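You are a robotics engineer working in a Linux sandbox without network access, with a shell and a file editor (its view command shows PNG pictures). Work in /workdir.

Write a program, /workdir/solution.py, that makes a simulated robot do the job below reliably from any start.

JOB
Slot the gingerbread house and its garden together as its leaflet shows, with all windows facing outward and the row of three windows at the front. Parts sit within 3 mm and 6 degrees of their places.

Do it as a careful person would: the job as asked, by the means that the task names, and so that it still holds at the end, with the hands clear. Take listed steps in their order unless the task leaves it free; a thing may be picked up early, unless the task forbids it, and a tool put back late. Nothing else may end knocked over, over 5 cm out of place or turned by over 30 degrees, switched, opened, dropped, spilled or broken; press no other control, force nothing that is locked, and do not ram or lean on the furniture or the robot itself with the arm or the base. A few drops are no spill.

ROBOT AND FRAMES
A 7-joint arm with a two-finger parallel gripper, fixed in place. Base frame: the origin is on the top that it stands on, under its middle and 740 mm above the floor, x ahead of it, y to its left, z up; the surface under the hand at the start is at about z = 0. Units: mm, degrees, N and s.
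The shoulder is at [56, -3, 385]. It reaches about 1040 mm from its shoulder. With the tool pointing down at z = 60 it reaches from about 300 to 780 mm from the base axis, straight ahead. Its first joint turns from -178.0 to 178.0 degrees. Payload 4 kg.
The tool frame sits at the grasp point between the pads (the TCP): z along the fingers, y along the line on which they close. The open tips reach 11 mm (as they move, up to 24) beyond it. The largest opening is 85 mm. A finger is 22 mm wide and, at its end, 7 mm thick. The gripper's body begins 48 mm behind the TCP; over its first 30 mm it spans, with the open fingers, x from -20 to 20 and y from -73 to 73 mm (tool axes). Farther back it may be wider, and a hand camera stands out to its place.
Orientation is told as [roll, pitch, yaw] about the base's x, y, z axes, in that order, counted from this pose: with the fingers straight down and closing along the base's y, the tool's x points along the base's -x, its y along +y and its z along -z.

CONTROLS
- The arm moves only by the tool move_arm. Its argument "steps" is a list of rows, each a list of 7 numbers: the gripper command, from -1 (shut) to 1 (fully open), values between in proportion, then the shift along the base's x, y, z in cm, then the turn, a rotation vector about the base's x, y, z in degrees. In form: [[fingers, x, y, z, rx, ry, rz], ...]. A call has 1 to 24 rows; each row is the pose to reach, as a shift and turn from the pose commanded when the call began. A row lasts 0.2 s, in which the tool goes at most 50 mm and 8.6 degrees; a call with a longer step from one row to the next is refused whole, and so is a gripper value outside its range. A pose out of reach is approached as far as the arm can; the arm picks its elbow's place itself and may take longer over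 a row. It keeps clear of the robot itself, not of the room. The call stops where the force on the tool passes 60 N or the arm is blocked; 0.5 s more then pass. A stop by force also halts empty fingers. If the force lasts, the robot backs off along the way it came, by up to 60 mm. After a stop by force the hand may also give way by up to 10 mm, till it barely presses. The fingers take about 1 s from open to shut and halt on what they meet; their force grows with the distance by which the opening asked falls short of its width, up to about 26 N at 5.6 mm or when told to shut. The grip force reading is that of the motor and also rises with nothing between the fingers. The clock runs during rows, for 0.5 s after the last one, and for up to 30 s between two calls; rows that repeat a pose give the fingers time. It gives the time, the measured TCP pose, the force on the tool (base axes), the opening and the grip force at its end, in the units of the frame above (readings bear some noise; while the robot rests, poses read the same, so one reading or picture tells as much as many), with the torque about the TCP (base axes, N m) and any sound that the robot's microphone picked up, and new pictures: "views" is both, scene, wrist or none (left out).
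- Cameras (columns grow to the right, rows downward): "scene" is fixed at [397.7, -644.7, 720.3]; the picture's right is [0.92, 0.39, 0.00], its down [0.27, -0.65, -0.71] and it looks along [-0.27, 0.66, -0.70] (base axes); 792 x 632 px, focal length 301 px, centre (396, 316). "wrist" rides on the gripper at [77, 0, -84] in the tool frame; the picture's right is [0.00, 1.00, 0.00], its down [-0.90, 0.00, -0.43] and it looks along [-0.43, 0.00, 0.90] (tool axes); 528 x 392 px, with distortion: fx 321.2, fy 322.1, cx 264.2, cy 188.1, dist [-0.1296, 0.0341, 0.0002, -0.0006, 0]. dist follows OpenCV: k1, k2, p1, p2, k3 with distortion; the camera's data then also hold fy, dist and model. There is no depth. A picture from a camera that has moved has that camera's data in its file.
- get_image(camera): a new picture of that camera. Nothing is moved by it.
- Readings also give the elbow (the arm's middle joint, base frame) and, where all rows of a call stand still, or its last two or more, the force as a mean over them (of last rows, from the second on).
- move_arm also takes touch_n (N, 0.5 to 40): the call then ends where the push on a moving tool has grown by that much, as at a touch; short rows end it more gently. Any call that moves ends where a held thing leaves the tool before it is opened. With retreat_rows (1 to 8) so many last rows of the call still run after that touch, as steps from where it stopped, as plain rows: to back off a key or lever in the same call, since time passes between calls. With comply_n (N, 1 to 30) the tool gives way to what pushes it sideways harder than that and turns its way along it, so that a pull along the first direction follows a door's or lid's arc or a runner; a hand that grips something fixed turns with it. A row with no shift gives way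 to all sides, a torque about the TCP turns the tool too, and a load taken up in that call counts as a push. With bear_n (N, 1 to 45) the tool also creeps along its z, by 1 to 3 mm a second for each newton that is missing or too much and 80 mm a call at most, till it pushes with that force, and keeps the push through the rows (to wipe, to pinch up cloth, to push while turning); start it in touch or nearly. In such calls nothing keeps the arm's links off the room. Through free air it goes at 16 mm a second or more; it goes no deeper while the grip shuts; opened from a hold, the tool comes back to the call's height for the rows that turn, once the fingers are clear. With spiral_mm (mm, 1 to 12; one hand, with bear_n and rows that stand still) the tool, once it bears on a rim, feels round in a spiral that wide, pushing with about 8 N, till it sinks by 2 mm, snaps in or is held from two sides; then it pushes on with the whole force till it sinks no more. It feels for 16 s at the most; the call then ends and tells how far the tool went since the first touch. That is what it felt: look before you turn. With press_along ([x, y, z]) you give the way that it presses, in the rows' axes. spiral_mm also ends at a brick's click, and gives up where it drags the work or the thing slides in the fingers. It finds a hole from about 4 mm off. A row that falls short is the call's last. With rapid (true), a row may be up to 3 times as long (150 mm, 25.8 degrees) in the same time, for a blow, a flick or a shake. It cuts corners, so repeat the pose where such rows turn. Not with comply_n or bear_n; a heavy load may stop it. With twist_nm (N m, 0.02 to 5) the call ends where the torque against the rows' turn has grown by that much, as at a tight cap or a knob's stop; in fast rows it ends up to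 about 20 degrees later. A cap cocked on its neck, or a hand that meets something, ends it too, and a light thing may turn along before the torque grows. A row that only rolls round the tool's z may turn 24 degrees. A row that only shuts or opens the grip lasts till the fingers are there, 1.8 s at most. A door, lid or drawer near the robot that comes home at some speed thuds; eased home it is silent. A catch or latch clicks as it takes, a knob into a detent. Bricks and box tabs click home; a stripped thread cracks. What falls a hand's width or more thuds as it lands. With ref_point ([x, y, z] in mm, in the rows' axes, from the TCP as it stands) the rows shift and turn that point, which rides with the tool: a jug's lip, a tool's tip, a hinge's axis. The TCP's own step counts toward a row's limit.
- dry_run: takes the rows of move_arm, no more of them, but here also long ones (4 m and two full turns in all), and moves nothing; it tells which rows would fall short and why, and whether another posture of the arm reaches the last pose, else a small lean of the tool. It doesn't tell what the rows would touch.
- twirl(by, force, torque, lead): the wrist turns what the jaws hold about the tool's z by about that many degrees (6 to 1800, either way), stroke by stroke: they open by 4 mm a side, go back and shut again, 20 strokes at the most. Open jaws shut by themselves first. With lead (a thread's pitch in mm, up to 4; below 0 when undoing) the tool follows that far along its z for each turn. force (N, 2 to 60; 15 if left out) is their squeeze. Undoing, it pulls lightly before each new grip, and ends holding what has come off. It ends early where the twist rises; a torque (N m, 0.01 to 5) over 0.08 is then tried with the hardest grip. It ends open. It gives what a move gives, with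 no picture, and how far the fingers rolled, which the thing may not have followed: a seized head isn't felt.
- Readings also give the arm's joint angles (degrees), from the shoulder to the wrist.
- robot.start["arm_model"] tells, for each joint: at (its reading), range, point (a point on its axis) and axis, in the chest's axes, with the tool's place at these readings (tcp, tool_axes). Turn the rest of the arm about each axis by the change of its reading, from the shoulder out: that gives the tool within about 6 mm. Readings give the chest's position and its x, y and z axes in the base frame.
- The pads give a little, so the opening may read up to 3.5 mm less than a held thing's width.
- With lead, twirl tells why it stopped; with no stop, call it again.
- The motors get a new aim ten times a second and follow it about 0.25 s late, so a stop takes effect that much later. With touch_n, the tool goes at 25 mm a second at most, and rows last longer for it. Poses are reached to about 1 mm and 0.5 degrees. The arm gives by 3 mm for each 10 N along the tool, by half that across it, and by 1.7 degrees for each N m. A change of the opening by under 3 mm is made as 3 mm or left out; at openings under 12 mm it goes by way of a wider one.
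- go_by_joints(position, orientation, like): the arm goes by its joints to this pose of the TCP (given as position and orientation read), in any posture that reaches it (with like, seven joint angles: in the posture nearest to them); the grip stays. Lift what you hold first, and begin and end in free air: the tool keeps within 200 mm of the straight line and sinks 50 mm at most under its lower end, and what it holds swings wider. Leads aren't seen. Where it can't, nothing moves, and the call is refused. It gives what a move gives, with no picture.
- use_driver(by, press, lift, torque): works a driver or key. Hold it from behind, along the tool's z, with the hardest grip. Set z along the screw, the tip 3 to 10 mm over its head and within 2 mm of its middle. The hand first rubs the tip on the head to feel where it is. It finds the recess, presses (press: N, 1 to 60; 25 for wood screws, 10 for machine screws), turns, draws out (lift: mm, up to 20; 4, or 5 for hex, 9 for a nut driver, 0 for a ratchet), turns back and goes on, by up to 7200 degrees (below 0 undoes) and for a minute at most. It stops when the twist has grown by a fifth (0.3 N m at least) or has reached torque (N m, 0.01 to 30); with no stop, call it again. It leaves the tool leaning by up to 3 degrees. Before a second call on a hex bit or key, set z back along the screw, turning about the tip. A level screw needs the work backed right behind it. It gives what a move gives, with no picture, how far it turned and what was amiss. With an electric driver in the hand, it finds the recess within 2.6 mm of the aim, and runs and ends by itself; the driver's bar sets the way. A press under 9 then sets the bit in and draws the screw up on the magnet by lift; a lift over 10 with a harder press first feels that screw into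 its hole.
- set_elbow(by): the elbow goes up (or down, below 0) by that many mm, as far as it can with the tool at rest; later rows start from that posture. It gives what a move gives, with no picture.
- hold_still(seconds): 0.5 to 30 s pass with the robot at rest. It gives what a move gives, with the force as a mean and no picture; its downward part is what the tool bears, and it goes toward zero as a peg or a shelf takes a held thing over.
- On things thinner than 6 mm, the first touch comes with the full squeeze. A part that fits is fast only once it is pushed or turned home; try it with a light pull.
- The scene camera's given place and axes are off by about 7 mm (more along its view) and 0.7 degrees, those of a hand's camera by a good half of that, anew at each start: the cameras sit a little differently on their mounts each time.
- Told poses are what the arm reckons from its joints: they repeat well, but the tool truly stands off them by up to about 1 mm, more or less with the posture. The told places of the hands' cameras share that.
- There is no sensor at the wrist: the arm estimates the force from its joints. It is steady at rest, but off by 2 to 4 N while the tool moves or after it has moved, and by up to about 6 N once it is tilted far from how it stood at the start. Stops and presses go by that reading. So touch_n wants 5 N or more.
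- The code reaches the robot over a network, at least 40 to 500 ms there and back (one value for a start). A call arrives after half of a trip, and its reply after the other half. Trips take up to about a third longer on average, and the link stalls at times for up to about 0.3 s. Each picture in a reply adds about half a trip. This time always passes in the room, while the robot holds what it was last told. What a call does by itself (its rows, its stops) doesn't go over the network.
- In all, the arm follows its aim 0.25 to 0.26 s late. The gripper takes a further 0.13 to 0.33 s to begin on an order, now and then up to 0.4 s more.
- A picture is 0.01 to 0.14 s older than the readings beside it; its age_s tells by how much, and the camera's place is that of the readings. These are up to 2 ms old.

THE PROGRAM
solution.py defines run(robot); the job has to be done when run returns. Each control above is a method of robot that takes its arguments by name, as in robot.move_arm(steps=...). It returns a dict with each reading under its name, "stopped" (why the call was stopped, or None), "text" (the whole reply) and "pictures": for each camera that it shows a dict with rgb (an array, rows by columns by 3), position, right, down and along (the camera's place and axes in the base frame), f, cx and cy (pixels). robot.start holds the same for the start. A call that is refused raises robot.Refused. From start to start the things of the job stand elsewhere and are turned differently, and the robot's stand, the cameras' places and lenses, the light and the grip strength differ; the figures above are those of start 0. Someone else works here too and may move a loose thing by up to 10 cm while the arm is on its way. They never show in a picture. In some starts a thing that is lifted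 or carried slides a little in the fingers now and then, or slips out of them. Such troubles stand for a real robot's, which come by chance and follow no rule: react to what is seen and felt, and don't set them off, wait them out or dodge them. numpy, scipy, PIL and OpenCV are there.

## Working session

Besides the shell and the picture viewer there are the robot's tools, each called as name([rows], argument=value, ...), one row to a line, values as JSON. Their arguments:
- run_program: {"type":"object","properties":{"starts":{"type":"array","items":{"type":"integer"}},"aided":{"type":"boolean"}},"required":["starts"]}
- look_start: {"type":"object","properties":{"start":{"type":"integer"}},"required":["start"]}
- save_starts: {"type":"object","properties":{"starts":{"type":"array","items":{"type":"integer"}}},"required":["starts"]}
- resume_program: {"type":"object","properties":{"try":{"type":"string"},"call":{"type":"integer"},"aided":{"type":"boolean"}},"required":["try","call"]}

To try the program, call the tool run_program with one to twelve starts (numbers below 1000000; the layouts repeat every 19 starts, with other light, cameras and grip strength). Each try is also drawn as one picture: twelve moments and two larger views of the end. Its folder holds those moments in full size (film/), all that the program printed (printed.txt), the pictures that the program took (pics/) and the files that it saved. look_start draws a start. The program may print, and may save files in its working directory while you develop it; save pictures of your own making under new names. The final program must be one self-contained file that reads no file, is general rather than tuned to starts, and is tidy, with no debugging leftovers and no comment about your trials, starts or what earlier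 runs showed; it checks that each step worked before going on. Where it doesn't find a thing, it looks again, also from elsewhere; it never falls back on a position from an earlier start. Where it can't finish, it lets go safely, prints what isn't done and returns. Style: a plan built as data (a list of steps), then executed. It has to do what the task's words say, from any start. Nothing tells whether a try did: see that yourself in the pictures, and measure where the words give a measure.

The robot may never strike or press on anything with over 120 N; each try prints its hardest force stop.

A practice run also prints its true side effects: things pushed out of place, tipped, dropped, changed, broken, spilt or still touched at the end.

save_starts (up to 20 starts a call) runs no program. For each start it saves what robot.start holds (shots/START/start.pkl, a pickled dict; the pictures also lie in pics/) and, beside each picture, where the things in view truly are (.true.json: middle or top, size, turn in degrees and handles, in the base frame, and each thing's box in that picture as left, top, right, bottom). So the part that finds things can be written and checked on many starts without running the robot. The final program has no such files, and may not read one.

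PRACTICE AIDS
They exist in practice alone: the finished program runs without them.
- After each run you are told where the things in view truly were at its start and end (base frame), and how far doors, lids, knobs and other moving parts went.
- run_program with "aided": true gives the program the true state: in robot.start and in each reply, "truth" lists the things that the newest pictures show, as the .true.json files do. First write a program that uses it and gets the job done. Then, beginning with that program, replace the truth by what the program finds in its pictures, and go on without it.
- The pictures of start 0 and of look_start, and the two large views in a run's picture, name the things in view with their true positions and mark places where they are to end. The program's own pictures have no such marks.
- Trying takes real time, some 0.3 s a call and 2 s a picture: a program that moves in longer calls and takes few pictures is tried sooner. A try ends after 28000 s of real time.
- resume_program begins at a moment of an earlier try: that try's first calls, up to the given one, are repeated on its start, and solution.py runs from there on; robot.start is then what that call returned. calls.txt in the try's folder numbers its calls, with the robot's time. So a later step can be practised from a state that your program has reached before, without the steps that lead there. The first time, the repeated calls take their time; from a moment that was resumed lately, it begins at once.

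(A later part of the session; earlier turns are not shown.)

```bash
cd /workdir && cat src/e_arm.py src/f_room.py
```

```text
# ---------------------------------------------------------------- the arm

FULL_OPENING = 85.2
MAST = np.array([-65, 120])     # it stands on the robot's foot


class Trouble(Exception):
    """Something didn't go as planned."""


class Missing(Trouble):
    """A thing can't be found anywhere."""

    def __init__(self, kind):
        super().__init__(f"a {kind.replace('_', ' ')} is nowhere to be seen")


class Linkage:
    """The arm with its elbow held up. A posture is: swing, lean, bend, twist, wrist and roll."""

    LOW = np.array([-165, -60, 14, -130, 10, -168])
    HIGH = np.array([118, 110, 143, 130, 112, 168])

    def __init__(self, start):
        model = start['arm_model']
        points = np.array(list(model['point']) + [model['tcp']]) @ np.array(start['chest axes']) + start['chest position']
        self.shoulder = np.r_[points[0, :2], points[1, 2]]
        self.upper, self.fore, self.hand = norm(points[[3, 5, 7]] - points[[1, 3, 5]])

    def posture(self, tool):
        wrist = apply(tool, -self.hand * Z) - self.shoulder
        cosine = (wrist @ wrist - self.upper ** 2 - self.fore ** 2) / (2 * self.upper * self.fore)
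        bend = np.arccos(np.clip(cosine, -1, 1))
        lean = angle(wrist, Z) - heading((self.upper + self.fore * np.cos(bend), self.fore * np.sin(bend)))
        forearm = turn(heading(wrist) * Z) @ turn((lean + np.degrees(bend)) * Y)
        rest = forearm[:3, :3].T @ tool[:3, :3]
        return np.array([heading(wrist), lean, np.degrees(bend), heading(rest[:, 2]), angle(rest[:, 2], Z),
                         heading(rest[2] * [1, -1, 0])])

    def elbow(self, posture):
        """The elbow's pose, with z along the forearm."""
        swing, lean, bend = posture[:3]
        return shift(self.shoulder) @ turn(swing * Z) @ turn(lean * Y) @ shift(self.upper * Z) @ turn(bend * Y)

    def tool(self, posture):
        twist, wrist, roll = posture[3:]
        return (self.elbow(posture) @ shift(self.fore * Z) @ turn(twist * Z) @ turn(wrist * Y) @ turn((roll + 180) * Z)
                @ shift(self.hand * Z))

    def strain(self, tool):
        """What speaks against a pose: joints near their ends, or the arm near the mast."""
        posture = self.posture(tool)
        to_mast = norm(apply(tool, [0 * Z, -self.hand * Z])[:, :2] - MAST).min()
        margin = np.minimum(posture - self.LOW, self.HIGH - posture)
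        if margin.min() < 0 or to_mast < 170:
            return np.inf
        return (np.maximum(1 - np.r_[margin, to_mast - 215] / (25, 10, 12, 70, 15, 10, 60), 0) ** 2).sum() * 4 + abs(posture[5]) / 200

    def nearest(self, tool):
        """The pose itself, or one near it if it is out of reach."""
        return self.tool(np.clip(self.posture(tool), self.LOW, self.HIGH))

    def sweep(self, a, b, pace):
        """Poses from a to b along which every joint turns evenly, by so many degrees at the most."""
        first, last = self.posture(a), self.posture(b)
        count = int((abs(last - first) / (1, 1, 1, 2, 2, 3)).max() / pace) + 1
        return [self.tool(posture) for posture in np.linspace(first, last, count + 1)[1:-1]] + [b]


class Arm:
    """Moves the tool by poses, and keeps the last reply."""

    def __init__(self, robot):
        self.robot, self.reply = robot, robot.start
        self.linkage = Linkage(robot.start)
        self.aim, self.opening = self.pose, FULL_OPENING

    @property
    def pose(self):
        return tool_pose(self.reply)

    def follow(self, poses, speed=1., hold=0, opening=None, look=False, **options):
        """Go through the poses in straight lines. Returns whether nothing stopped the arm."""
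        self.opening = self.opening if opening is None else min(opening, FULL_OPENING)
        rows = [self.aim]
        for pose in poses:
            start, way = rows[-1], six_of(inv(rows[-1]) @ pose)
            count = int(max(norm(way[:3]) / 45, norm(way[3:]) / 8) / speed) + 1
            rows += [blend(start, pose, k / count) for k in range(1, count + 1)]
        rows = rows[1:] + rows[-1:] * hold
        for first in range(0, len(rows), 20):
            batch = rows[first:first + 20]
            steps = [[2 * self.opening / FULL_OPENING - 1, *(row - self.aim)[:3, 3] / 10, *six_of(row @ inv(self.aim))[3:]]
                     for row in batch]
            if look and first + 20 >= len(rows):
                options['views'] = 'wrist'
            self.reply = self.robot.move_arm(steps=np.array(steps).tolist(), **options)
            if not self._arrived(batch[-1]):
                return False
        return True

    def swing(self, goal):
        """Go by the joints, which keeps the elbow up. Returns whether nothing stopped the arm."""
        for pose in self.linkage.sweep(self.aim, goal, 45):
            swing, lean, bend, twist, wrist, roll = self.linkage.posture(pose)
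            orientation = Rotation.from_matrix((pose @ inv(TOOL_DOWN))[:3, :3]).as_euler('xyz', degrees=True)
            try:
                self.reply = self.robot.go_by_joints(position=pose[:3, 3].tolist(), orientation=orientation.tolist(),
                                                     like=[swing, lean, 0, bend, -twist, wrist, -roll])
                arrived = self._arrived(pose)
            except self.robot.Refused:
                arrived = self.follow(self.linkage.sweep(self.aim, pose, 3), speed=.7)
            if not arrived:
                return False
        return True

    def rise(self):
        self.follow([shift(65 * Z) @ self.aim], speed=.3)

    def grips(self, least):
        """Whether the grip force is above this. Near it the noise of one reading is too great, so more are taken."""
        forces = [self.reply['grasp_force']]
        while len(forces) < 5 and abs(np.mean(forces) - least) < .8 / len(forces) ** .5:
            self.follow([], hold=1)
            forces.append(self.reply['grasp_force'])
        return np.mean(forces) > least

    def _arrived(self, pose):
        arrived = not self.reply['stopped'] and norm((self.pose - pose)[:3, 3]) < 6
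        self.aim = pose if arrived else self.pose
        return arrived


# ---------------------------------------------------------------- the room

@dataclass(eq=False)
class Thing:
    kind: str
    pose: np.ndarray
    holder: object = None       # the rack, strip or base that it stands in
    lost: bool = False

    @property
    def shape(self):
        return SHAPES[self.kind]

    @property
    def middle(self):
        return apply(self.pose, self.shape.middle)


class Room:
    """The things as last seen, and what room they leave the arm."""

    TALLEST = 290

    def __init__(self, linkage):
        self.linkage, self.things = linkage, []
        self.floor = self.TALLEST       # nothing unknown reaches above this

    def all(self, kind):
        return [thing for thing in self.things if thing.kind == kind]

    def riders(self, holder):
        return [thing for thing in self.things if thing.holder is holder]

    def scene(self, *without):
        return [(thing.shape, thing.pose) for thing in self.things if thing not in without]

    def move(self, thing, pose):
        """Note a thing's new pose; what stands in it goes along."""
        for rider in self.riders(thing):
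            rider.pose = pose @ inv(thing.pose) @ rider.pose
        thing.pose = pose

    def vacant(self, spots, *without):
        """Which of these spots on the table no known thing covers."""
        free = np.ones(len(spots), bool)
        for shape, pose in self.scene(*without):
            local = apply(inv(pose), at_height(spots, 0))[:, :2]
            free &= norm(local - np.clip(local, shape.low[:2], shape.high[:2])) > 3
        return free

    def blocks(self, points):
        """Whether a known thing lies across the line through these points."""
        return any(shape.trace(apply(inv(pose), points[0]), (points[-1:] - points[0]) @ pose[:3, :3])[0][0] < 1
                   for shape, pose in self.scene())

    def gaps(self, tools, opening, reach, part=None, grasp=None):
        """For each piece of the arm, and the part if it is held so, the least gap at these poses; reach at the most."""
        cloud = np.concatenate([np.zeros((0, 3))] + [apply(pose, shape.cloud) for shape, pose in self.scene(part)])
        forearm = np.array([(-60, 60, -60, 60, 0, self.linkage.fore)])
        gaps = []
        for tool in tools:
            pieces = [(tool, hand_boxes(opening)), (self.linkage.elbow(self.linkage.posture(tool)), forearm)]
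            if grasp is not None:
                pieces.append((tool @ inv(grasp), np.c_[part.shape.low, part.shape.high].reshape(1, 6)))
            gaps.append(np.concatenate([self._gaps(cloud, pose, boxes, reach) for pose, boxes in pieces]))
        return np.min(gaps, 0)

    def _gaps(self, cloud, pose, boxes, reach):
        low, high = boxes[:, ::2], boxes[:, 1::2]
        middle, half = apply(pose, (low + high) / 2), (high - low) / 2 @ abs(pose[:3, :3]).T
        near = cloud[cloud[:, 2] > (middle - half)[:, 2].min() - reach]
        near = apply(inv(pose), near)
        near = near[((near > low.min(0) - reach) & (near < high.max(0) + reach)).all(1), None]
        gaps = norm(np.maximum(np.maximum(low - near, near - high), 0)).min(0, initial=reach)
        return np.minimum(gaps, (middle - half)[:, 2] - self.floor)

    def way_over(self, start, goal, opening, part=None, grasp=None):
        """Poses above the start and the goal between which the arm can swing freely."""
        for height in np.arange(min(start[2, 3], goal[2, 3]), 700, 30):
            ends = [self.linkage.nearest(shift(0, 0, max(0, height - pose[2, 3])) @ pose) for pose in (start, goal)]
            if all(self.gaps([tool], opening, 25, part, grasp).min() >= 25 for tool in ends + self.linkage.sweep(*ends, 2.5)):
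                return ends
        raise Trouble('there is no free way for the arm')


@dataclass
class Route:
    """The way by which the tool comes down to a part or its seat."""
    room: Room
    part: Thing
    grasp: np.ndarray
    opening: float
    tools: list     # from above to the end

    @cached_property
    def strain(self):
        return max(self.room.linkage.strain(tool) for tool in (self.tools[0], self.tools[-1]))

    @cached_property
    def crowding(self):
        above = [shift(height * Z) @ self.tools[0] for height in (30, 60, 100, 150)]
        gaps = self.room.gaps(self.tools + above, self.opening, 12, self.part)
        return np.inf if gaps.min() < .7 else (1 - gaps / 12) ** 2 @ np.linspace(2, 8, len(gaps))


@dataclass
class Handling:
    """How to bring a part to its seat."""
    cost: float
    part: Thing = None
    hold: Hold = None
    turned: np.ndarray = None   # the turn that leaves the part looking the same and suits its seat
    grasp: np.ndarray = None    # the tool's pose on the part so turned


def plan_handling(room, part, place, seat, approach=None):
    """The best way to hold a part both at the place where it stands and at its seat."""
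    kind, options = KINDS[part.kind], []
    turns = [turn(yaw * Z) for yaw in np.arange(kind.likeness) * 360 / kind.likeness]
    sides = (1, -1) if kind.likeness < 3 else (1,)
    approach = approach or (40 * way_up(seat) @ seat[:3, :3],)
    holds = kind.raising if has_fallen(place) else kind.holds
    for hold, side, tilt in [(hold, *way) for hold in holds for way in product(sides, hold.tilts)]:
        grasp, opening = hold.grasp(side, tilt), hold.opening
        picks = [Route(room, part, turned @ grasp, opening, [shift(h * way_up(place)) @ place @ turned @ grasp for h in (hold.hover, 30, 0)])
                 for turned in turns]
        drops = [Route(room, part, turned @ grasp, opening, [seat @ shift(h) @ turned @ grasp for h in approach + (0 * Z,)])
                 for turned in turns]
        awkward = holds.index(hold) + (0 if hold.depth else tilt / (22 if tilt > 0 else 16)) ** 2
        options += [(awkward + pick.strain + drop.strain, hold, pick, drop) for pick, drop in product(picks, drops)]
    best = Handling(np.inf)
    for cost, hold, pick, drop in sorted(options, key=lambda option: option[0]):
        if cost < best.cost and cost + pick.crowding < best.cost and cost + pick.crowding + drop.crowding < best.cost:
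            best = Handling(cost + pick.crowding + drop.crowding, part, hold, pick.grasp @ inv(drop.grasp), drop.grasp)
    return best
```

```bash
cd /workdir && cat src/g_scout.py
```

```text
# ---------------------------------------------------------------- looking round

def camera_pose(target, distance, bearing, dip):
    """A camera that looks at a point, along this bearing and so far below the level."""
    return shift(target) @ turn(bearing * Z) @ turn(dip * Y) @ frame((0, 0, 0), Y, X) @ shift(-distance * Z)


LEANING = 4.5       # a thing that is tilted by more than this leans on something


def rest_of(kind):
    return shift(RACK_FLOOR * Z) if KINDS[kind].holder else np.eye(4)


def upright(kind, pose):
    """The nearest pose in which a thing of this kind stands as it should."""
    x, y, yaw = place_of(pose)
    return shift(x, y, 0) @ turn(yaw * Z) @ rest_of(kind)


@cache
def finders_for(name):
    """A finder for the thing as it should stand, then one for each way in which it can lie and be stood up again."""
    kind, shape = KINDS[name], SHAPES[name]
    finders = [Finder(shape, rest_of(name), RACK_TOP * bool(kind.holder), not kind.holder)]
    for hold, way in product(kind.raising, (1, -1) if kind.likeness == 1 else (1,)):
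        tilted = turn(way * kind.lies * hold.across)
        finders.append(Finder(shape, shift(*-apply(tilted, shape.middle)[:2], -apply(tilted, shape.point)[:, 2].min()) @ tilted))
    return finders


def slots_in(holder_kind, pose):
    return np.array([place_of(pose @ slot) for slot in SLOTS[holder_kind]])


class Scout:
    """Carries the hand's camera about, and keeps the room up to date."""

    def __init__(self, robot):
        self.arm = Arm(robot)
        self.room = Room(self.arm.linkage)
        self.mount = told_mount(robot.start)
        self.base = self.held = self.hold = self.grasp = None

    def move(self, poses, **options):
        if not (self.arm.follow(poses, **options) or self.arm.follow(poses, **options)):
            raise Trouble(f"the arm didn't get there ({self.arm.reply['stopped']})")

    def travel(self, goal):
        """Go up, swing over and come down to a pose. An arm that is stopped backs off and tries again."""
        arm = self.arm
        for _ in range(3):
            first, last = self.room.way_over(arm.aim, goal, arm.opening, self.held, self.grasp)
            if arm.follow([first], speed=.7) and arm.swing(last) and arm.follow([goal], speed=.7, hold=1, look=True):
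                return
            self.check_grip()
            away = 50 * unit(arm.aim[:2, 3] - MAST) * (arm.aim[2, 3] > Room.TALLEST)
            arm.follow([shift(*away, 40) @ arm.aim], speed=.3)
        raise Trouble("the arm doesn't get through")

    def check_grip(self):
        """Feel whether the part is still in the fingers."""
        part = self.held
        if part and not self.arm.grips(.5):
            part.pose, part.lost = upright(part.kind, self.arm.pose @ inv(self.grasp)), True
            self.let_go()
            self.arm.rise()
            raise Trouble('it has slipped out of the fingers')

    def let_go(self):
        self.arm.follow([], hold=4, opening=self.hold.opening)
        self.held = self.grasp = None

    def view(self):
        if 'wrist' not in self.arm.reply.get('pictures', ()):
            self.arm.follow([], hold=1, look=True)
        return View(self.arm.reply, self.mount)

    def look_at(self, target, distance, bearings=range(0, 360, 90), dip=65):
        """Take a picture of a point, along one of these bearings as nearly as the arm and the room allow."""
        linkage, options = self.arm.linkage, []
        now = linkage.posture(self.arm.aim)
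        for bearing, aside, steeper, farther in product(bearings, range(-60, 61, 20), (0, -10, 10, 20), (0, 50, 100)):
            camera = camera_pose(target, distance + farther, bearing + aside, dip + steeper)
            cost = (aside / 25) ** 2 + (steeper / 8) ** 2 + (farther / 40) ** 2 + linkage.strain(camera @ inv(self.mount))
            options.append((cost + abs(linkage.posture(camera @ inv(self.mount)) - now).max() / 100, camera))
        for cost, camera in sorted(options, key=lambda option: option[0]):
            tool = camera @ inv(self.mount)
            sight = np.linspace(camera[:3, 3], target, 12)[:-3]
            if (cost < np.inf and tool[2, 3] > 150 and not self.room.blocks(sight)
                    and self.room.gaps([tool], self.arm.opening, 30, self.held, self.grasp).min() >= 30):
                with suppress(Trouble):
                    self.travel(tool)
                break
        return self.view()

    def look_down(self, azimuth, radius):
        return self.look_at(apply(turn(azimuth * Z), radius * X), 490, [azimuth + 180], 90)

    def survey(self):
        """Find the base, learn how the camera sits on the hand, and find everything else."""
        self.move([shift(max(0, Room.TALLEST + 80 - self.arm.aim[2, 3]) * Z) @ self.arm.aim], opening=0, hold=2)
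        self.find_base()
        views = self.look_round()
        self.calibrate(views)
        for _ in range(2):
            found = self.search('leaflet', views)
            if found and found[0].quality > .3:
                self.room.things.append(Thing('leaflet', found[0].pose))
        self.room.floor = 0
        wanted = ['rack', 'strip'] + [step.kind for step in PLAN]
        for kind in sorted(wanted, key=lambda kind: -SHAPES[kind].radius - 1000 * (kind in SLOTS)):
            pose = self.identify(kind, views)
            if pose is None:
                views += self.look_round(18)
                pose = self.identify(kind, views)
            if pose is None:
                raise Missing(kind)
            self.room.things.append(Thing(kind, pose, self.holder_of(kind)))

    def find_base(self):
        """Look about till the base shows, and make sure of it from right above."""
        first = heading(self.arm.aim[:3, 3])
        for radius, aside in product((430, 650), (40, 0, -40, 80, -80, 120, -120)):
            glimpses = self.search('base', [self.look_down(min(first + aside, 90), radius)])
            if glimpses and glimpses[0].quality > .2:
                pose = glimpses[0].pose
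                views = [self.look_down(heading(pose[:3, 3]), norm(pose[:3, 3]))]
                again = fit(views, SHAPES['base'], pose, (9, 9, 9, 2, 2, 2), spans=(8, 4, 2))
                found = max([again] + self.search('base', views), key=lambda found: found.quality)
                if found.quality > .5 and found.count > 250:
                    self.base = Thing('base', upright('base', found.pose))
                    self.room.things.append(self.base)
                    return
        raise Missing('base')

    def look_round(self, aside=0):
        """Pictures of the table around the base: from above, and at a slant from all sides."""
        azimuth, front = heading(self.base.pose[:3, 3]) + aside, heading(self.base.pose[:3, 1]) + aside
        views = [self.look_down(turned, 420) for turned in np.linspace(min(azimuth + 60, 92), azimuth - 80, 5)]
        views += [self.look_down(turned, 690) for turned in np.linspace(azimuth - 50, min(azimuth + 54, 108), 5)]
        views += [self.look_at(apply(self.base.pose, (x, 90, 90)), 480, [front + turned], 52)
                  for x, turned in ((220, 0), (-330, 0), (-380, 45))]
        return views + [self.look_at(self.base.middle, 490, [azimuth + turned], dip)
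                        for turned, dip in ((130, 56), (80, 90), (30, 58), (-30, 90), (-90, 56))]

    def calibrate(self, views):
        """Correct the camera's place on the hand, so that all pictures show the base in one place on the table."""
        for spans in ((20, 10, 4), (4, 2)):
            fits = [fit([view], self.base.shape, self.base.pose, (9, 9, 9, 2, 2, 2), spans=spans) for view in views]
            sightings = [(view.tool, inv(view.camera) @ found.pose,
                          inv(np.linalg.cholesky(found.spread + np.diag((.3, .3, .3, .1, .1, .06)) ** 2)))
                         for view, found in zip(views, fits) if found.quality > .5 and found.count > 200]

            def misses(change):
                base, mount = self.base.pose @ motion(change[6:]), self.mount @ motion(change[:6])
                return np.concatenate([weight @ six_of(inv(base) @ tool @ mount @ seen) for tool, seen, weight in sightings]
                                      + [change[:6] / (6, 6, 6, 1, 1, 1), base[2, [0, 1, 3]] / (.003, .003, .7)])

            change = least_squares(misses, np.zeros(12), loss='soft_l1', f_scale=2).x
            self.mount, self.base.pose = self.mount @ motion(change[:6]), upright('base', self.base.pose @ motion(change[6:]))
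            for view in views:
                view.camera = view.tool @ self.mount

    def holder_of(self, kind):
        return next(iter(self.room.all(KINDS[kind].holder)), None)

    def settle(self, kind, pose, views, *without, doubt=8, prior=None):
        """Fit a thing that stands about there to the pictures that show it best."""
        shape, points = SHAPES[kind], apply(pose, SHAPES[kind].spot[:40])
        views = sorted(views, key=lambda view: -view.shows(view.project(points)).mean() / norm(view.camera[:3, 3] - points[0]))
        leans = angle(pose[:3, 2], Z) > LEANING
        spread = (doubt, doubt, *((.35, 3 if leans else .4, .2) if KINDS[kind].holds else (1, .3, .3)), max(doubt, 2))
        if has_fallen(pose):
            spread = about(inv(pose) @ shift(apply(pose, shape.middle)), (doubt, doubt, .35, .5, .5, max(doubt, 2)))
        found = fit(views[:4], shape, pose if leans else upright(kind, pose), spread, self.room.scene(*without),
                    (6, 3, 2) if shape.radius < 150 else (20, 10, 4, 3), prior)
        if KINDS[kind].holder == 'rack' and angle(found.pose[:3, 2], Z) < LEANING:
            top, lean = shift(shape.high[2] * Z), 90 - angle(found.pose[:3, 1], Z)
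            found.pose = found.pose @ top @ turn(-lean * X) @ inv(top)      # a plate can't rest so: its top is what was seen
        return found

    def search(self, kind, views, *without):
        """Fits for a thing of this kind that isn't known yet, the likeliest first. One that has been lost may be lying."""
        finders = finders_for(kind)[:None if without else 1]
        rated = [entry for finder in finders for entry in self.sightings(kind, finder, views, *without)]
        return [found for _, found in sorted(rated, key=lambda entry: -entry[0])]

    def sightings(self, kind, finder, views, *without):
        """Fits for a thing that rests in the finder's way, each with how promising it is."""
        holder = None if finder.on_table else self.holder_of(kind)

        def allowed(spots):
            return self.room.vacant(spots, holder, *without) & (norm(spots) < 1000)

        if holder:
            places = slots_in(holder.kind, holder.pose)
            poses = finder.best(views, places[allowed(places[:, :2])], 6, .2)
        else:
            poses = finder.best(views, np.concatenate([finder.guesses(view, allowed) for view in views]), 12 if KINDS[kind].holds else 4)
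        if kind in ('base', 'rack'):
            poses = [pose @ turn(yaw * Z) @ shift(aside * Y) for pose in poses[:2] for yaw in (0, 90, 180, 270)
                     for aside in ((0, -18, 18) if kind == 'rack' else (0,))]
        contents = [finders_for(name)[0] for name in KINDS if KINDS[name].holder == kind]
        for pose in poses:
            found = self.settle(kind, pose, views, *without)
            place = place_of(found.pose @ inv(finder.rest))[None]
            filled = [other.likeness(views, slots_in(kind, found.pose)).max() for other in contents]
            if allowed(place[:, :2])[0]:
                yield (found.quality + .1) * finder.likeness(views, place)[0] * np.mean(filled or 1) ** 3, found

    def identify(self, kind, views, *without):
        """The pose of a thing of this kind, or None. What isn't plain from the pictures gets a closer look."""
        doubtful = []
        for found in self.search(kind, views, *without):
            if found.quality > (.2 if kind == 'rack' else .58):
                return found.pose
            if found.quality > .2 and len(doubtful) < 4:
                view = self.look_at(apply(found.pose, SHAPES[kind].middle), 280 + SHAPES[kind].radius)
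                doubtful.append(self.settle(kind, found.pose, [view], *without))
                if doubtful[-1].quality > .55:
                    break
        found = max(doubtful, key=lambda found: found.quality, default=Fit(None))
        return found.pose if found.quality > .42 else None

    def track(self, thing, view, doubt=8, prior=None):
        """Bring a thing's pose up to date from a picture. Returns whether it is where it was."""
        if thing.holder is self.base:
            found = fit([view], thing.shape, thing.pose, (.7, 1, .7, 1, .5, 1), self.room.scene(thing), (6, 3, 2), prior)
        else:
            found = self.settle(thing.kind, thing.pose, [view], thing, doubt=doubt, prior=prior)
            anew = prior is None and not has_fallen(thing.pose)
            if anew and found.quality < .5 and KINDS[thing.kind].holder == 'rack':
                leaning = [self.settle(thing.kind, upright(thing.kind, thing.pose) @ shift(.7 * Z) @ turn(lean * X), [view], thing)
                           for lean in (-9, 9)]
                found = max(found, *leaning, key=lambda other: other.quality + .2 * (other is found))
            if anew and KINDS[thing.kind].squarish:
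                turned = self.settle(thing.kind, found.pose @ turn(90 * Z), [view], thing)
                found = max(found, turned, key=lambda other: other.quality)
        if found.quality > .4:
            self.room.move(thing, found.pose)
        return found.quality > .4

    def relocate(self, thing, views):
        """Search the pictures for a thing that has been moved. Returns whether it was found."""
        pose = self.identify(thing.kind, views, thing, *self.room.riders(thing))
        if pose is not None:
            self.room.move(thing, pose)
            thing.holder, thing.lost = None if has_fallen(pose) else self.holder_of(thing.kind), False
        return pose is not None

    def find_again(self, thing):
        """Look for a thing that isn't where it was: first nearby, then all over the table."""
        views, first = [], heading(thing.middle) + 180
        thing.holder, thing.lost = self.holder_of(thing.kind), True
        for turned in (0, 100, 200):
            views.append(self.look_at(thing.middle, 350 + thing.shape.radius, [first + turned], 75))
            if self.relocate(thing, views):
                return
        for aside in (0, 18):
            views += self.look_round(aside)
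            if thing.holder:
                self.relocate(thing.holder, views)
            if self.relocate(thing, views):
                return
        raise Missing(thing.kind)
```

```bash
cd /workdir && cat src/h_builder.py; cat build.sh; cat tmp/sub.py
```

```text
# ---------------------------------------------------------------- building

STEPS = {step.name: step for step in PLAN}
STILL = (.2, .6, .2, .5, .2, .6)    # how far a part may be from where it was gripped, in the tool's axes
SLID = (4, .6, 5, .6, 7, .6)
PECKS = ((0, 0), (0, .5), (0, -.5), (1, 0), (-1, 0), (0, .9), (0, -.9))


class Builder(Scout):
    """Carries out the steps of the plan."""

    def __init__(self, robot):
        super().__init__(robot)
        self.placed, self.origins = {}, {}
        self.first_grasp = None

    def assemble(self, step):
        for _ in range(5):
            try:
                self.put_back()
                if self.base.lost:
                    self.find_again(self.base)
                part = self.pick(step)
                self.insert(step)
                self.release(step)
                if step.snug:
                    self.press_home(step, part)
                self.check(step, part)
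                return
            except Missing:
                raise
            except Trouble as trouble:
                print(f'{step.name}: {trouble}')
        raise Trouble(f"the {step.name} wouldn't go in")

    def withdraw(self):
        """Set down what the hand still holds, and lift it clear."""
        for _ in range(2):
            with suppress(Trouble):
                self.put_back()
        self.arm.rise()

    # taking a part

    def handling(self, step, part, place):
        return plan_handling(self.room, part, place, self.entry(step), step.approach)

    def choose(self, step):
        """Of parts that are alike, take the one that leaves the best handling for all of them."""
        steps = [other for other in PLAN if other.kind == step.kind and other.name not in self.placed]
        parts = [part for part in self.room.all(step.kind) if part not in self.placed.values()]
        for part in parts:
            if part.lost:
                self.find_again(part)
        parts = [part for part in parts if part.holder is self.base] or parts
        choices = [[self.handling(other, part, part.pose) for other, part in zip(steps, order)]
                   for order in permutations(parts)]
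        best = min(choices, key=lambda choice: choice[0].cost + sum(min(later.cost, 1000) for later in choice[1:]))[0]
        return best.part or parts[0]

    def inspect(self, part):
        """See that a part and the loose things near it are where they were, and which way it faces."""
        trims, sides = KINDS[part.kind].trims, (0, 180) if KINDS[part.kind].trims or part.holder else (0, 90, 180, 270)
        for _ in range(3):
            view = self.look_closely(part, heading(part.pose[:3, 1]) + np.array(sides), 55 if trims else 65)
            there = self.track(part, view)
            for thing in self.room.things:
                if thing is not part and self.in_plain_view(thing, view) and not self.track(thing, view):
                    self.find_again(thing)
            if not there:
                self.find_again(part)
            elif not trims or has_fallen(part.pose) or self.read_trim(part, view):
                return
            else:
                sides = (0,)

    def read_trim(self, part, view):
        """Tell by its trim which way a part faces, and which of the walls it is. Returns whether the picture settles that."""
        side = unit(apply(inv(part.pose), view.camera[:3, 3]))[1]
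        if abs(side) < .2:
            return False
        towards = part.pose @ turn(180 * Z * (side > 0))
        twins = [twin for kind in KINDS[part.kind].trims for twin in self.room.all(kind) if twin not in self.placed.values()]
        contrasts = [trim_contrast(view, twin.shape, towards) for twin in twins]
        if max(contrasts) < 1.35:
            part.pose = towards @ turn(180 * Z)
            return len(twins) == 1
        twin = twins[np.argmax(contrasts)]
        part.pose, part.kind, twin.kind = towards, twin.kind, part.kind
        return True

    def look_closely(self, part, bearings, dip):
        self.arm.opening = 0
        return self.look_at(part.middle + part.shape.radius / 4 * Z, 260 + part.shape.radius * .7, bearings, dip)

    def in_plain_view(self, thing, view):
        if thing.holder or not KINDS[thing.kind].holds:
            return False
        points = apply(thing.pose, thing.shape.spot[:40])
        nearest = view.trace(unit(points - view.camera[:3, 3]), [(thing.shape, thing.pose)] + self.room.scene(thing))[1]
        return (view.shows(view.project(points)) & (nearest == 0)).mean() > .9

    def pick(self, step):
        part = self.choose(step)
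        self.inspect(part)
        if part.kind != step.kind:
            part = self.choose(step)
            self.inspect(part)
        for _ in range(3):
            if not has_fallen(part.pose) and self.handling(step, part, part.pose).cost < np.inf:
                break
            self.shunt(step, part)
            self.inspect(part)
        else:
            raise Trouble("it won't stand")
        self.take(self.handling(step, part, part.pose), step.marks[0] + 10 if part.holder is self.base else 25)
        return part

    def shunt(self, step, part):
        """Set a part down anew, since no grasp suits both it and its seat: standing if that can be, else lying another way."""
        standing = self.spots(part, self.holder_of(part.kind), rest_of(part.kind), 360 // KINDS[part.kind].likeness)
        handling, goal = self.best_move(part, standing, lambda spot: self.handling(step, part, spot).cost)
        if not goal and has_fallen(part.pose):
            lying = self.spots(part, None, shift(*-part.middle[:2], 0) @ part.pose, 360)
            handling, goal = self.best_move(part, lying, lambda spot: min(
                (plan_handling(self.room, part, spot, later.pose).cost for later in standing[:3]), default=np.inf))
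        self.take(handling, 25, goal)
        self.put_back()

    def spots(self, part, holder, rest, turns):
        """The part as it could be set down: turned where it is, or at a place that has come free."""
        places = [place_of(place.pose) for place in (part, *reversed(self.origins.values())) if place.holder is holder]
        poses = [shift(x, y, 0) @ turn((yaw + more) * Z) @ rest for x, y, yaw in places for more in range(0, turns, 180 if holder else 45)]
        return [Thing(part.kind, pose, holder) for pose in poses
                if self.room.vacant(apply(pose, 1.1 * part.shape.cloud)[:, :2], part, holder).all()]

    def best_move(self, part, goals, onward):
        """A handling and a goal that cost little, counting what it costs to go onward from there."""
        least, best = np.inf, (Handling(np.inf), None)
        for goal in goals:
            handling = plan_handling(self.room, part, part.pose, goal.pose)
            cost = handling.cost + (onward(goal.pose) if handling.cost < least else 0)
            if cost < least:
                least, best = cost, (handling, goal)
            if least < 12:
                break
        return best

    def take(self, handling, lift, origin=None):
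        """Grip a part and lift it. Its origin is where it may be set down again, if not where it is."""
        if handling.cost == np.inf:
            raise Trouble('the hand has no room to take it and put it in')
        part, hold, grasp = handling.part, handling.hold, handling.grasp
        seen = part.pose = part.pose @ handling.turned
        up = way_up(seen)
        self.arm.opening = hold.opening
        self.travel(shift(hold.hover * up) @ seen @ grasp)
        for attempt in range(4):
            view = self.view()
            if not self.track(part, view, 1.2, seen):
                self.move([shift(hold.hover * up) @ seen @ grasp], speed=.3)
                raise Trouble("it isn't where it was")
            off = six_of(inv(view.tool) @ part.pose @ grasp)
            if attempt == 3 or (abs(off) < (1.2, .6, 1.2, 1.5, 2, 1.5)).all():
                break
            aim = part.pose @ grasp @ inv(view.tool) @ self.arm.aim
            self.move([shift(8 * up) @ aim, aim], speed=.3, hold=1, look=True)
        self.squeeze(hold)
        self.grasp = self.first_grasp = grasp @ inv(motion(off * (1, 0, 1, 0, 1, 0)))
        if origin or part.holder is not self.base:
            self.origins[part] = origin or Thing(part.kind, self.arm.aim @ inv(self.grasp), part.holder)
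        self.held, self.hold, part.holder = part, hold, None
        self.move([shift(lift * up) @ self.arm.aim], speed=.15, hold=1, look=True)
        self.check_held(self.view())

    def squeeze(self, hold):
        """Close the fingers till they hold the part lightly."""
        for harder in (0, 0, .1, .1, .2, .3, .4, .6, .9, 1.3, 1.8, 2.4):
            self.arm.follow([], hold=5, opening=hold.width - hold.bite - harder)
            if self.arm.grips(hold.force):
                return
            self.arm.follow([], hold=3, opening=hold.opening)
        self.arm.rise()
        raise Trouble('the fingers closed on nothing')

    def see_held(self, view):
        """Note how the part sits in the fingers. Returns whether the picture shows that."""
        part, pinch, due = self.held, self.grasp @ shift(14 * Z), view.tool @ inv(self.grasp)
        others, play = self.room.scene(part), about(pinch, SLID)
        found = fit([view], part.shape, due, about(pinch, STILL), others, (4, 2), play=play)
        if found.quality < .6:
            slid = hunt([view], part.shape, due, play, others, play)
            if slid.quality > max(found.quality + .33, .5):
                found, self.grasp = slid, inv(slid.pose) @ view.tool
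            if found is slid or found.quality < .5:
                self.check_grip()
        part.pose = found.pose
        return found.quality > .25

    def check_held(self, view):
        """One picture tells too little about a part that has slid far, so that has to be gripped anew."""
        before = self.grasp
        seen, slips = self.see_held(view), [six_of(inv(grasp) @ self.grasp) for grasp in (before, self.first_grasp)]
        if not seen or any(norm(slip[:3]) > far or norm(slip[3:]) > 3 + far for slip, far in zip(slips, (4, 10))):
            raise Trouble('it has slid in the fingers')

    def put_back(self):
        """Set a held part down at its origin, feeling for the groove or hole there."""
        if not self.held:
            return
        part, origin, self.grasp = self.held, self.origins[self.held], self.first_grasp
        up = way_up(origin.pose)
        self.travel(shift(35 * up) @ origin.pose @ self.grasp)
        self.see_held(self.view())
        for aside in (0, 0, 1, -1, 2, -2, 3, -3) if origin.holder else (0, 0):
            self.descend(shift(15 * up) @ origin.pose @ shift(aside * Y) @ inv(part.pose) @ self.arm.aim, origin.pose, .15)
            self.see_held(self.view())
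            if self.enter(origin.pose, (7,)):
                break
        self.let_go()
        part.pose, part.holder = origin.pose, origin.holder
        self.arm.rise()

    # putting it in

    def seat(self, step):
        """Where a part belongs, given how the parts that carry it stand."""
        seat = self.base.pose @ step.seat
        due, real = [], []
        for name in step.hosts:
            if name in self.placed:
                host = inv(step.seat) @ STEPS[name].seat
                contact = inv(host)[:3, 3] * (1, 0, 1)
                due.append(apply(host, contact))
                real.append(apply(inv(seat) @ self.placed[name].pose, contact))
        if not due:
            return seat
        yaw = (heading(real[-1] - real[0]) - heading(due[-1] - due[0]) + 180) % 360 - 180
        return seat @ shift(np.mean(real, 0) - np.mean(due, 0)) @ turn(yaw * Z)

    def entry(self, step):
        """Where the hand brings a part to."""
        return self.seat(step) @ step.leaning

    def see_seat(self, step, view):
        """Bring the base and the step's hosts up to date: first as one body, then one by one."""
        hosts = [self.placed[name] for name in step.hosts]
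        self.room.move(self.base, upright('base', self.base.pose))
        base = fit([view], self.base.shape, self.base.pose, (1.5, 1.5, .5, .15, .15, .4), self.room.scene(self.base, *hosts),
                   (8, 3, 2), riders=[(host.shape, host.pose) for host in hosts])
        if base.edges < .45 and base.count > 60:
            self.base.lost = True
            raise Trouble("the base isn't where it was")
        self.room.move(self.base, base.pose)
        for name, host in zip(step.hosts, hosts):
            found = fit([view], host.shape, host.pose, (.5, .5, .3, .25, .15, .8), self.room.scene(host), (4, 2),
                        self.seat(STEPS[name]))
            host.pose = found.pose if found.quality > .3 else host.pose

    def measure(self, step):
        """From a new picture: the seat, and the held part's pose as told from it."""
        view = self.view()
        self.check_held(view)
        self.see_seat(step, view)
        return self.entry(step), inv(self.entry(step)) @ self.held.pose

    def insert(self, step):
        self.travel(self.entry(step) @ shift(step.way[0]) @ self.grasp)
        for offset in step.approach[1:]:
            seat, pose = self.measure(step)
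            self.descend(seat @ shift(offset) @ inv(seat @ pose) @ self.arm.aim, seat, .25)
        for peck in PECKS:
            self.line_up(step, shift(*peck, step.marks[0]))
            top = self.arm.aim
            if self.enter(self.entry(step), step.marks[1:], step.snug):
                return
            self.descend(top, seat, .15)
        raise Trouble("it won't enter its seat")

    def descend(self, aim, seat, speed):
        """Come to a pose from above, so that the joints lag as they will when the part goes in."""
        self.move([shift(8 * way_up(seat)) @ turn(.15 * Z) @ aim, aim], speed=speed, hold=1, look=True)

    def line_up(self, step, goal):
        """Correct the part's place at the gate. The wrist's joints stick a little, so slight turns are left alone."""
        for gain in (1, .9, .8, .7, .6, .6, .5, 0):
            seat, pose = self.measure(step)
            off = six_of(inv(goal) @ pose)
            off[3:] *= abs(off[3:]) > (.7, .7, max(.4, 20 / (step.span + 5)))
            if not gain or (abs(off) <= np.array((.5, .25, 1, 0, 0, 0)) * (1.6 - .6 * gain)).all():
                return
            self.descend(seat @ goal @ motion(-gain * off) @ inv(seat @ goal) @ self.arm.aim, seat, .12)

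    def enter(self, seat, marks, snug=0):
        """Lower the part from mark to mark and home. Returns whether it kept up with the hand's aim all the way."""
        part, up = self.held, way_up(seat)
        home = shift(up @ (seat - part.pose)[:3, 3] * up) @ self.arm.aim
        for mark in marks + (0,):
            self.arm.follow([shift(mark * up) @ home], speed=.08, hold=1, look=True, touch_n=8)
            seen, height = self.see_held(self.view()), up @ (part.pose - seat)[:3, 3]
            if not seen or height > max(mark + 1.4, 2.5, snug) or angle(part.pose[:3, 2], seat[:3, 2]) > 6:
                return False
        return True

    def release(self, step):
        seat, home, self.held.holder = self.entry(step), self.arm.aim, self.base
        self.let_go()
        self.move([seat @ shift(offset) @ inv(seat) @ home for offset in step.way[::-1]], speed=.3)

    def press_home(self, step, part):
        """Press on a part's top with the shut fingers, a little harder each time, till it is seen to be down."""
        hand = frame(part.shape.high[2] * Z, self.first_grasp[:3, 0], self.first_grasp[:3, 2]) @ shift(-fingertip(0) * Z)
        for beyond in (3, 4.5, 6):
            above, below = [self.seat(step) @ shift(height * Z) @ hand for height in (20, -beyond)]
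            self.arm.opening = 0
            self.travel(above)
            self.arm.follow([below], speed=.08, hold=2)
            self.move([above], speed=.3)
            if self.see_placed(step, part)[2] < 1.6:
                return

    def see_placed(self, step, part):
        """How far a part is from its seat. Unless the first picture shows it there, it is seen from more sides."""
        inward = np.sign((on_base(0, 39, 0) - step.seat)[:2, 3] @ step.seat[:2, 1] + .1)
        views, off = [], None
        for aside in (0, 60, -60, 180):
            before = self.base.pose
            views.append(self.look_closely(part, [heading(inward * self.seat(step)[:3, 1]) + aside], 50))
            self.see_seat(step, views[-1])
            for earlier in views[:-1]:
                earlier.camera = self.base.pose @ inv(before) @ earlier.camera
            seat, others = self.seat(step), self.room.scene(part)
            found = fit(views, part.shape, seat, (.4, .4, 2, 2, 2, 1.5), others, (6, 3, 2))
            if found.quality < .6:
                found = max(found, hunt(views, part.shape, seat @ shift(5 * Z), (3, 3, 6, 5, 5, 5), others),
                            key=lambda other: other.quality + .15 * (other is found))
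            if found.quality > .45:
                part.pose, off = found.pose, six_of(inv(seat) @ found.pose)
                if norm(off[:3]) < 2 and norm(off[3:]) < 4:
                    break
        if off is None:
            part.lost = True
            raise Trouble("it isn't in its place")
        return off

    def check(self, step, part):
        off = self.see_placed(step, part)
        if norm(off[:3]) > 2.8 or norm(off[3:]) > 5.5:
            raise Trouble("it doesn't sit in its place")
        self.placed[step.name] = part


def run(robot):
    builder = Builder(robot)
    try:
        builder.survey()
        for step in PLAN:
            builder.assemble(step)
    except Trouble as trouble:
        print('Not done:', ', '.join(step.name for step in PLAN if step.name not in builder.placed), f'({trouble})')
    builder.withdraw()
#!/bin/bash
# build.sh [dev [extra]]
cd /workdir
cat src/a_frames.py src/b_shapes.py src/c_vision.py src/c_search.py src/d_parts.py src/e_arm.py src/f_room.py src/g_scout.py src/h_builder.py > tmp/all.py
cp tmp/all.py solution.py
if [ -n "$1" ]; then cat tmp/dev_tail.py >> solution.py; fi
if [ -n "$2" ]; then echo "$2" >> solution.py; fi
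python -m pyflakes tmp/all.py 2>/dev/null; python -c "compile(open('solution.py').read(),'s','exec')"
def sub(f,a,b):
    f='/workdir/src/'+f+'.py' if '/' not in f else f
    s=open(f).read();assert s.count(a)==1,(f,a,s.count(a));open(f,'w').write(s.replace(a,b))
def between(f,a,b,new):
    f='/workdir/src/'+f+'.py' if '/' not in f else f
    s=open(f).read();assert s.count(a)==1,(f,a,s.count(a));i=s.index(a);j=s.index(b,i+1);open(f,'w').write(s[:i]+new+s[j:])
```

```bash
cd /workdir && cp -r src tmp/src_ctx12a && awk 'length>120 {print FILENAME":"FNR": "$0}' src/*.py
```

```text
src/b_shapes.py:90:     return slab(outline, z0, z1, colour, holes, 'hollow') + [face for hole in holes for face in patch(hole, floor, 'hollow')]
src/b_shapes.py:170:         u, v = [eye @ axis.T - (self.origin * axis).sum(1) + reach * (rays @ axis.T) for axis in self.axes.swapaxes(0, 1)]
src/b_shapes.py:171:         ray, face = np.nonzero((slope < 0) & (reach > 0) & (abs(u) <= self.extent[:, 0]) & (abs(v) <= self.extent[:, 1]))
src/b_shapes.py:191:     faces = pitted(centred(231.8, 229.8, 12), 12, BASE_TOP, 'ginger', holes, 12) + slab(centred(254, 254), 0, 11.5, 'dull')
src/b_shapes.py:205:     half = [(23, 0), (25, 2), (25, 11.5), (66, 11.5), (66, 55.3), (62, 61.3), (56, 61.3), (53, 57.3), (53, 36), (44, 36),
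src/b_shapes.py:206:             (44, 129.5), (36.4, 135.4), (42, 142.6), (42.1, 146.1), (34.3, 152.1), (31, 151.1), (25.4, 143.8), (6, 158.8),
src/b_shapes.py:212:     return Shape(plate([(47.3, 0), (49.3, 2), (49.3, 24.6), (58.9, 24.6), (58.9, 2), (60.9, 0), (73.9, 0), (73.9, 108.7)],
src/b_shapes.py:226:     return Shape(slab(centred(24, 28, 2), 0, 18, 'crust') + slab(centred(27.2, 31.2, 2.3), 18, 29, 'icing', [circle(12.8)], 'shade'))
src/b_shapes.py:242:     half = [(14, 0), (15, 1), (15, 11.5), (24.9, 11.5), (24.9, 33.5), (20, 39.2), (15, 34.3), (10, 39.2), (5, 34.3), (0, 39.2)]
src/b_shapes.py:243:     return Shape(plate(half, 'chocolate', [face for x in range(-20, 21, 10) for face in bead(x - .8, x + .8, 13.4, 35.8)]))
src/b_shapes.py:260:     trunk=Shape(plate([(9, 0), (10.3, 1.3), (10.3, 24.5), (24.8, 34), (26.9, 52.1), (18.8, 69.8), (6.6, 75.7), (4.7, 72.8),
src/b_shapes.py:262:     crown=Shape(plate([(4.7, 20.4), (4.7, 2), (6.7, 0), (17.8, 0), (25.6, 10.6), (26.8, 28.3), (18.8, 48.2), (6, 58)], 'lime')),
src/b_shapes.py:265:     pillar_box=Shape(lathe((19.4, 0, 'red'), (21.5, 1, 'red'), (21.5, 33.5, 'hollow'), (21.5, 37, 'red'), (21.5, 45.3, 'red'),
src/b_shapes.py:267:     lamp=Shape(lathe((7, 0, 'black'), (8.8, 1, 'black'), (8.8, 78.7, 'amber'), (16.9, 78.9, 'amber'), (21.9, 93.2, 'black'),
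src/b_shapes.py:284:     return np.array(boxes + [(-60, -28, -22, 22, -127, -78), (38, 104, -19, 19, -124, -76), (30, 93, -52, 52, -183, -123),
src/c_search.py:37:         around = shape.point[rim] + ((5 if on_table else 2.5) + shape.radius / 80) * unit(shape.normal[shape.beside[rim]].sum(1))
src/c_search.py:45:             chance = np.bincount(colours[seen])[colours[seen]] ** -.4 * (shape.normal[shape.spot_face[seen]] @ sight) ** 2
src/c_search.py:58:             sight = ((spin(view.camera[:3, 3] - origins[near], -places[near, 2]) - self.middle) @ self.SIGHTS.T).argmax(1)
src/c_search.py:95:             places = places[(apart > 8 + self.shape.radius / 4) | ((turned > 40) & (has_fallen(self.rest) or not self.shape.round))]
src/c_search.py:103:             places = np.concatenate([places] + [places + self.random.normal(size=places.shape) * size * scale for _ in range(14)])
src/c_vision.py:5:     hue, saturation, value = cv2.cvtColor(cv2.GaussianBlur(rgb.astype('f4') / 255, (0, 0), .6), cv2.COLOR_RGB2HSV).transpose(2, 0, 1)
src/c_vision.py:97:     marked = (normals.prod(1).sum(1) < .82) | (colours[:, 0] != colours[:, 1]) | (shape.beside[:, 0] == shape.beside[:, 1])
src/c_vision.py:101:     index = np.flatnonzero(facing.any(1) & (marked | ~facing.all(1)) & (shape.rank < norm(along) / 3) & view.shows(pixels))
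src/c_vision.py:108:     distance, which, colour, normal = [a.reshape(3, len(index), *a.shape[1:]) for a in view.trace(rays, [(shape, pose)] + others)]
src/c_vision.py:116:     return (index[keep], pixels[keep], across[keep], colour[:, keep], normal[:, keep, 2], outward[keep]) if keep.any() else None
src/c_vision.py:124:     profile = np.mean([cv2.remap(view.rgb, lane, None, cv2.INTER_CUBIC, borderMode=cv2.BORDER_REPLICATE) for lane in lanes], 0)
src/c_vision.py:183:                 slopes = [((view.project(apply(pose @ motion(d), points)) - pixels) * across).sum(1) * 100 for d in np.eye(6) / 100]
src/c_vision.py:187:                 found.append((np.column_stack(slopes + [outward]), variance, (.3 + (colour[0] != colour[1])) / shared ** .5,
src/c_vision.py:211:     return max((fit(views, shape, pose @ motion(np.linalg.cholesky(covariance(spread)) @ step), spread, others, (10, 4, 2), pose, play=play)
src/d_parts.py:65:     lamp=Kind([Hold((0, 0, 79), X, 20.5, 3.5, range(-20, 21, 10), 10)], 16, 'strip', raising=[aslant(38, 9, 6)], lies=86),
src/d_parts.py:69: SLOTS = dict(rack=[shift(x, y, RACK_FLOOR) @ turn(yaw * Z) for yaw in (0, 180) for y in GROOVES for x in range(-140, 141, 4)],
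src/e_arm.py:26:         points = np.array(list(model['point']) + [model['tcp']]) @ np.array(start['chest axes']) + start['chest position']
src/e_arm.py:57:         return (np.maximum(1 - np.r_[margin, to_mast - 215] / (25, 10, 12, 70, 15, 10, 60), 0) ** 2).sum() * 4 + abs(posture[5]) / 200
src/e_arm.py:93:             steps = [[2 * self.opening / FULL_OPENING - 1, *(row - self.aim)[:3, 3] / 10, *six_of(row @ inv(self.aim))[3:]]
src/f_room.py:81:             if all(self.gaps([tool], opening, 25, part, grasp).min() >= 25 for tool in ends + self.linkage.sweep(*ends, 2.5)):
src/f_room.py:125:         picks = [Route(room, part, turned @ grasp, opening, [shift(h * way_up(place)) @ place @ turned @ grasp for h in (hold.hover, 30, 0)])
src/f_room.py:127:         drops = [Route(room, part, turned @ grasp, opening, [seat @ shift(h) @ turned @ grasp for h in approach + (0 * Z,)])
src/g_scout.py:28:         finders.append(Finder(shape, shift(*-apply(tilted, shape.middle)[:2], -apply(tilted, shape.point)[:, 2].min()) @ tilted))
src/g_scout.py:85:             cost = (aside / 25) ** 2 + (steeper / 8) ** 2 + (farther / 40) ** 2 + linkage.strain(camera @ inv(self.mount))
src/g_scout.py:157:                 return np.concatenate([weight @ six_of(inv(base) @ tool @ mount @ seen) for tool, seen, weight in sightings]
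src/g_scout.py:161:             self.mount, self.base.pose = self.mount @ motion(change[:6]), upright('base', self.base.pose @ motion(change[6:]))
src/g_scout.py:171:         views = sorted(views, key=lambda view: -view.shows(view.project(points)).mean() / norm(view.camera[:3, 3] - points[0]))
src/g_scout.py:180:             found.pose = found.pose @ top @ turn(-lean * X) @ inv(top)      # a plate can't rest so: its top is what was seen
src/g_scout.py:184:         """Fits for a thing of this kind that isn't known yet, the likeliest first. One that has been lost may be lying."""
src/g_scout.py:200:             poses = finder.best(views, np.concatenate([finder.guesses(view, allowed) for view in views]), 12 if KINDS[kind].holds else 4)
src/g_scout.py:229:             found = fit([view], thing.shape, thing.pose, (.7, 1, .7, 1, .5, 1), self.room.scene(thing), (6, 3, 2), prior)
src/g_scout.py:234:                 leaning = [self.settle(thing.kind, upright(thing.kind, thing.pose) @ shift(.7 * Z) @ turn(lean * X), [view], thing)
src/h_builder.py:78:         """Tell by its trim which way a part faces, and which of the walls it is. Returns whether the picture settles that."""
src/h_builder.py:83:         twins = [twin for kind in KINDS[part.kind].trims for twin in self.room.all(kind) if twin not in self.placed.values()]
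src/h_builder.py:120:         """Set a part down anew, since no grasp suits both it and its seat: standing if that can be, else lying another way."""
src/h_builder.py:133:         poses = [shift(x, y, 0) @ turn((yaw + more) * Z) @ rest for x, y, yaw in places for more in range(0, turns, 180 if holder else 45)]
src/h_builder.py:216:             self.descend(shift(15 * up) @ origin.pose @ shift(aside * Y) @ inv(part.pose) @ self.arm.aim, origin.pose, .15)
src/h_builder.py:249:         base = fit([view], self.base.shape, self.base.pose, (1.5, 1.5, .5, .15, .15, .4), self.room.scene(self.base, *hosts),
src/h_builder.py:312:         hand = frame(part.shape.high[2] * Z, self.first_grasp[:3, 0], self.first_grasp[:3, 2]) @ shift(-fingertip(0) * Z)
```

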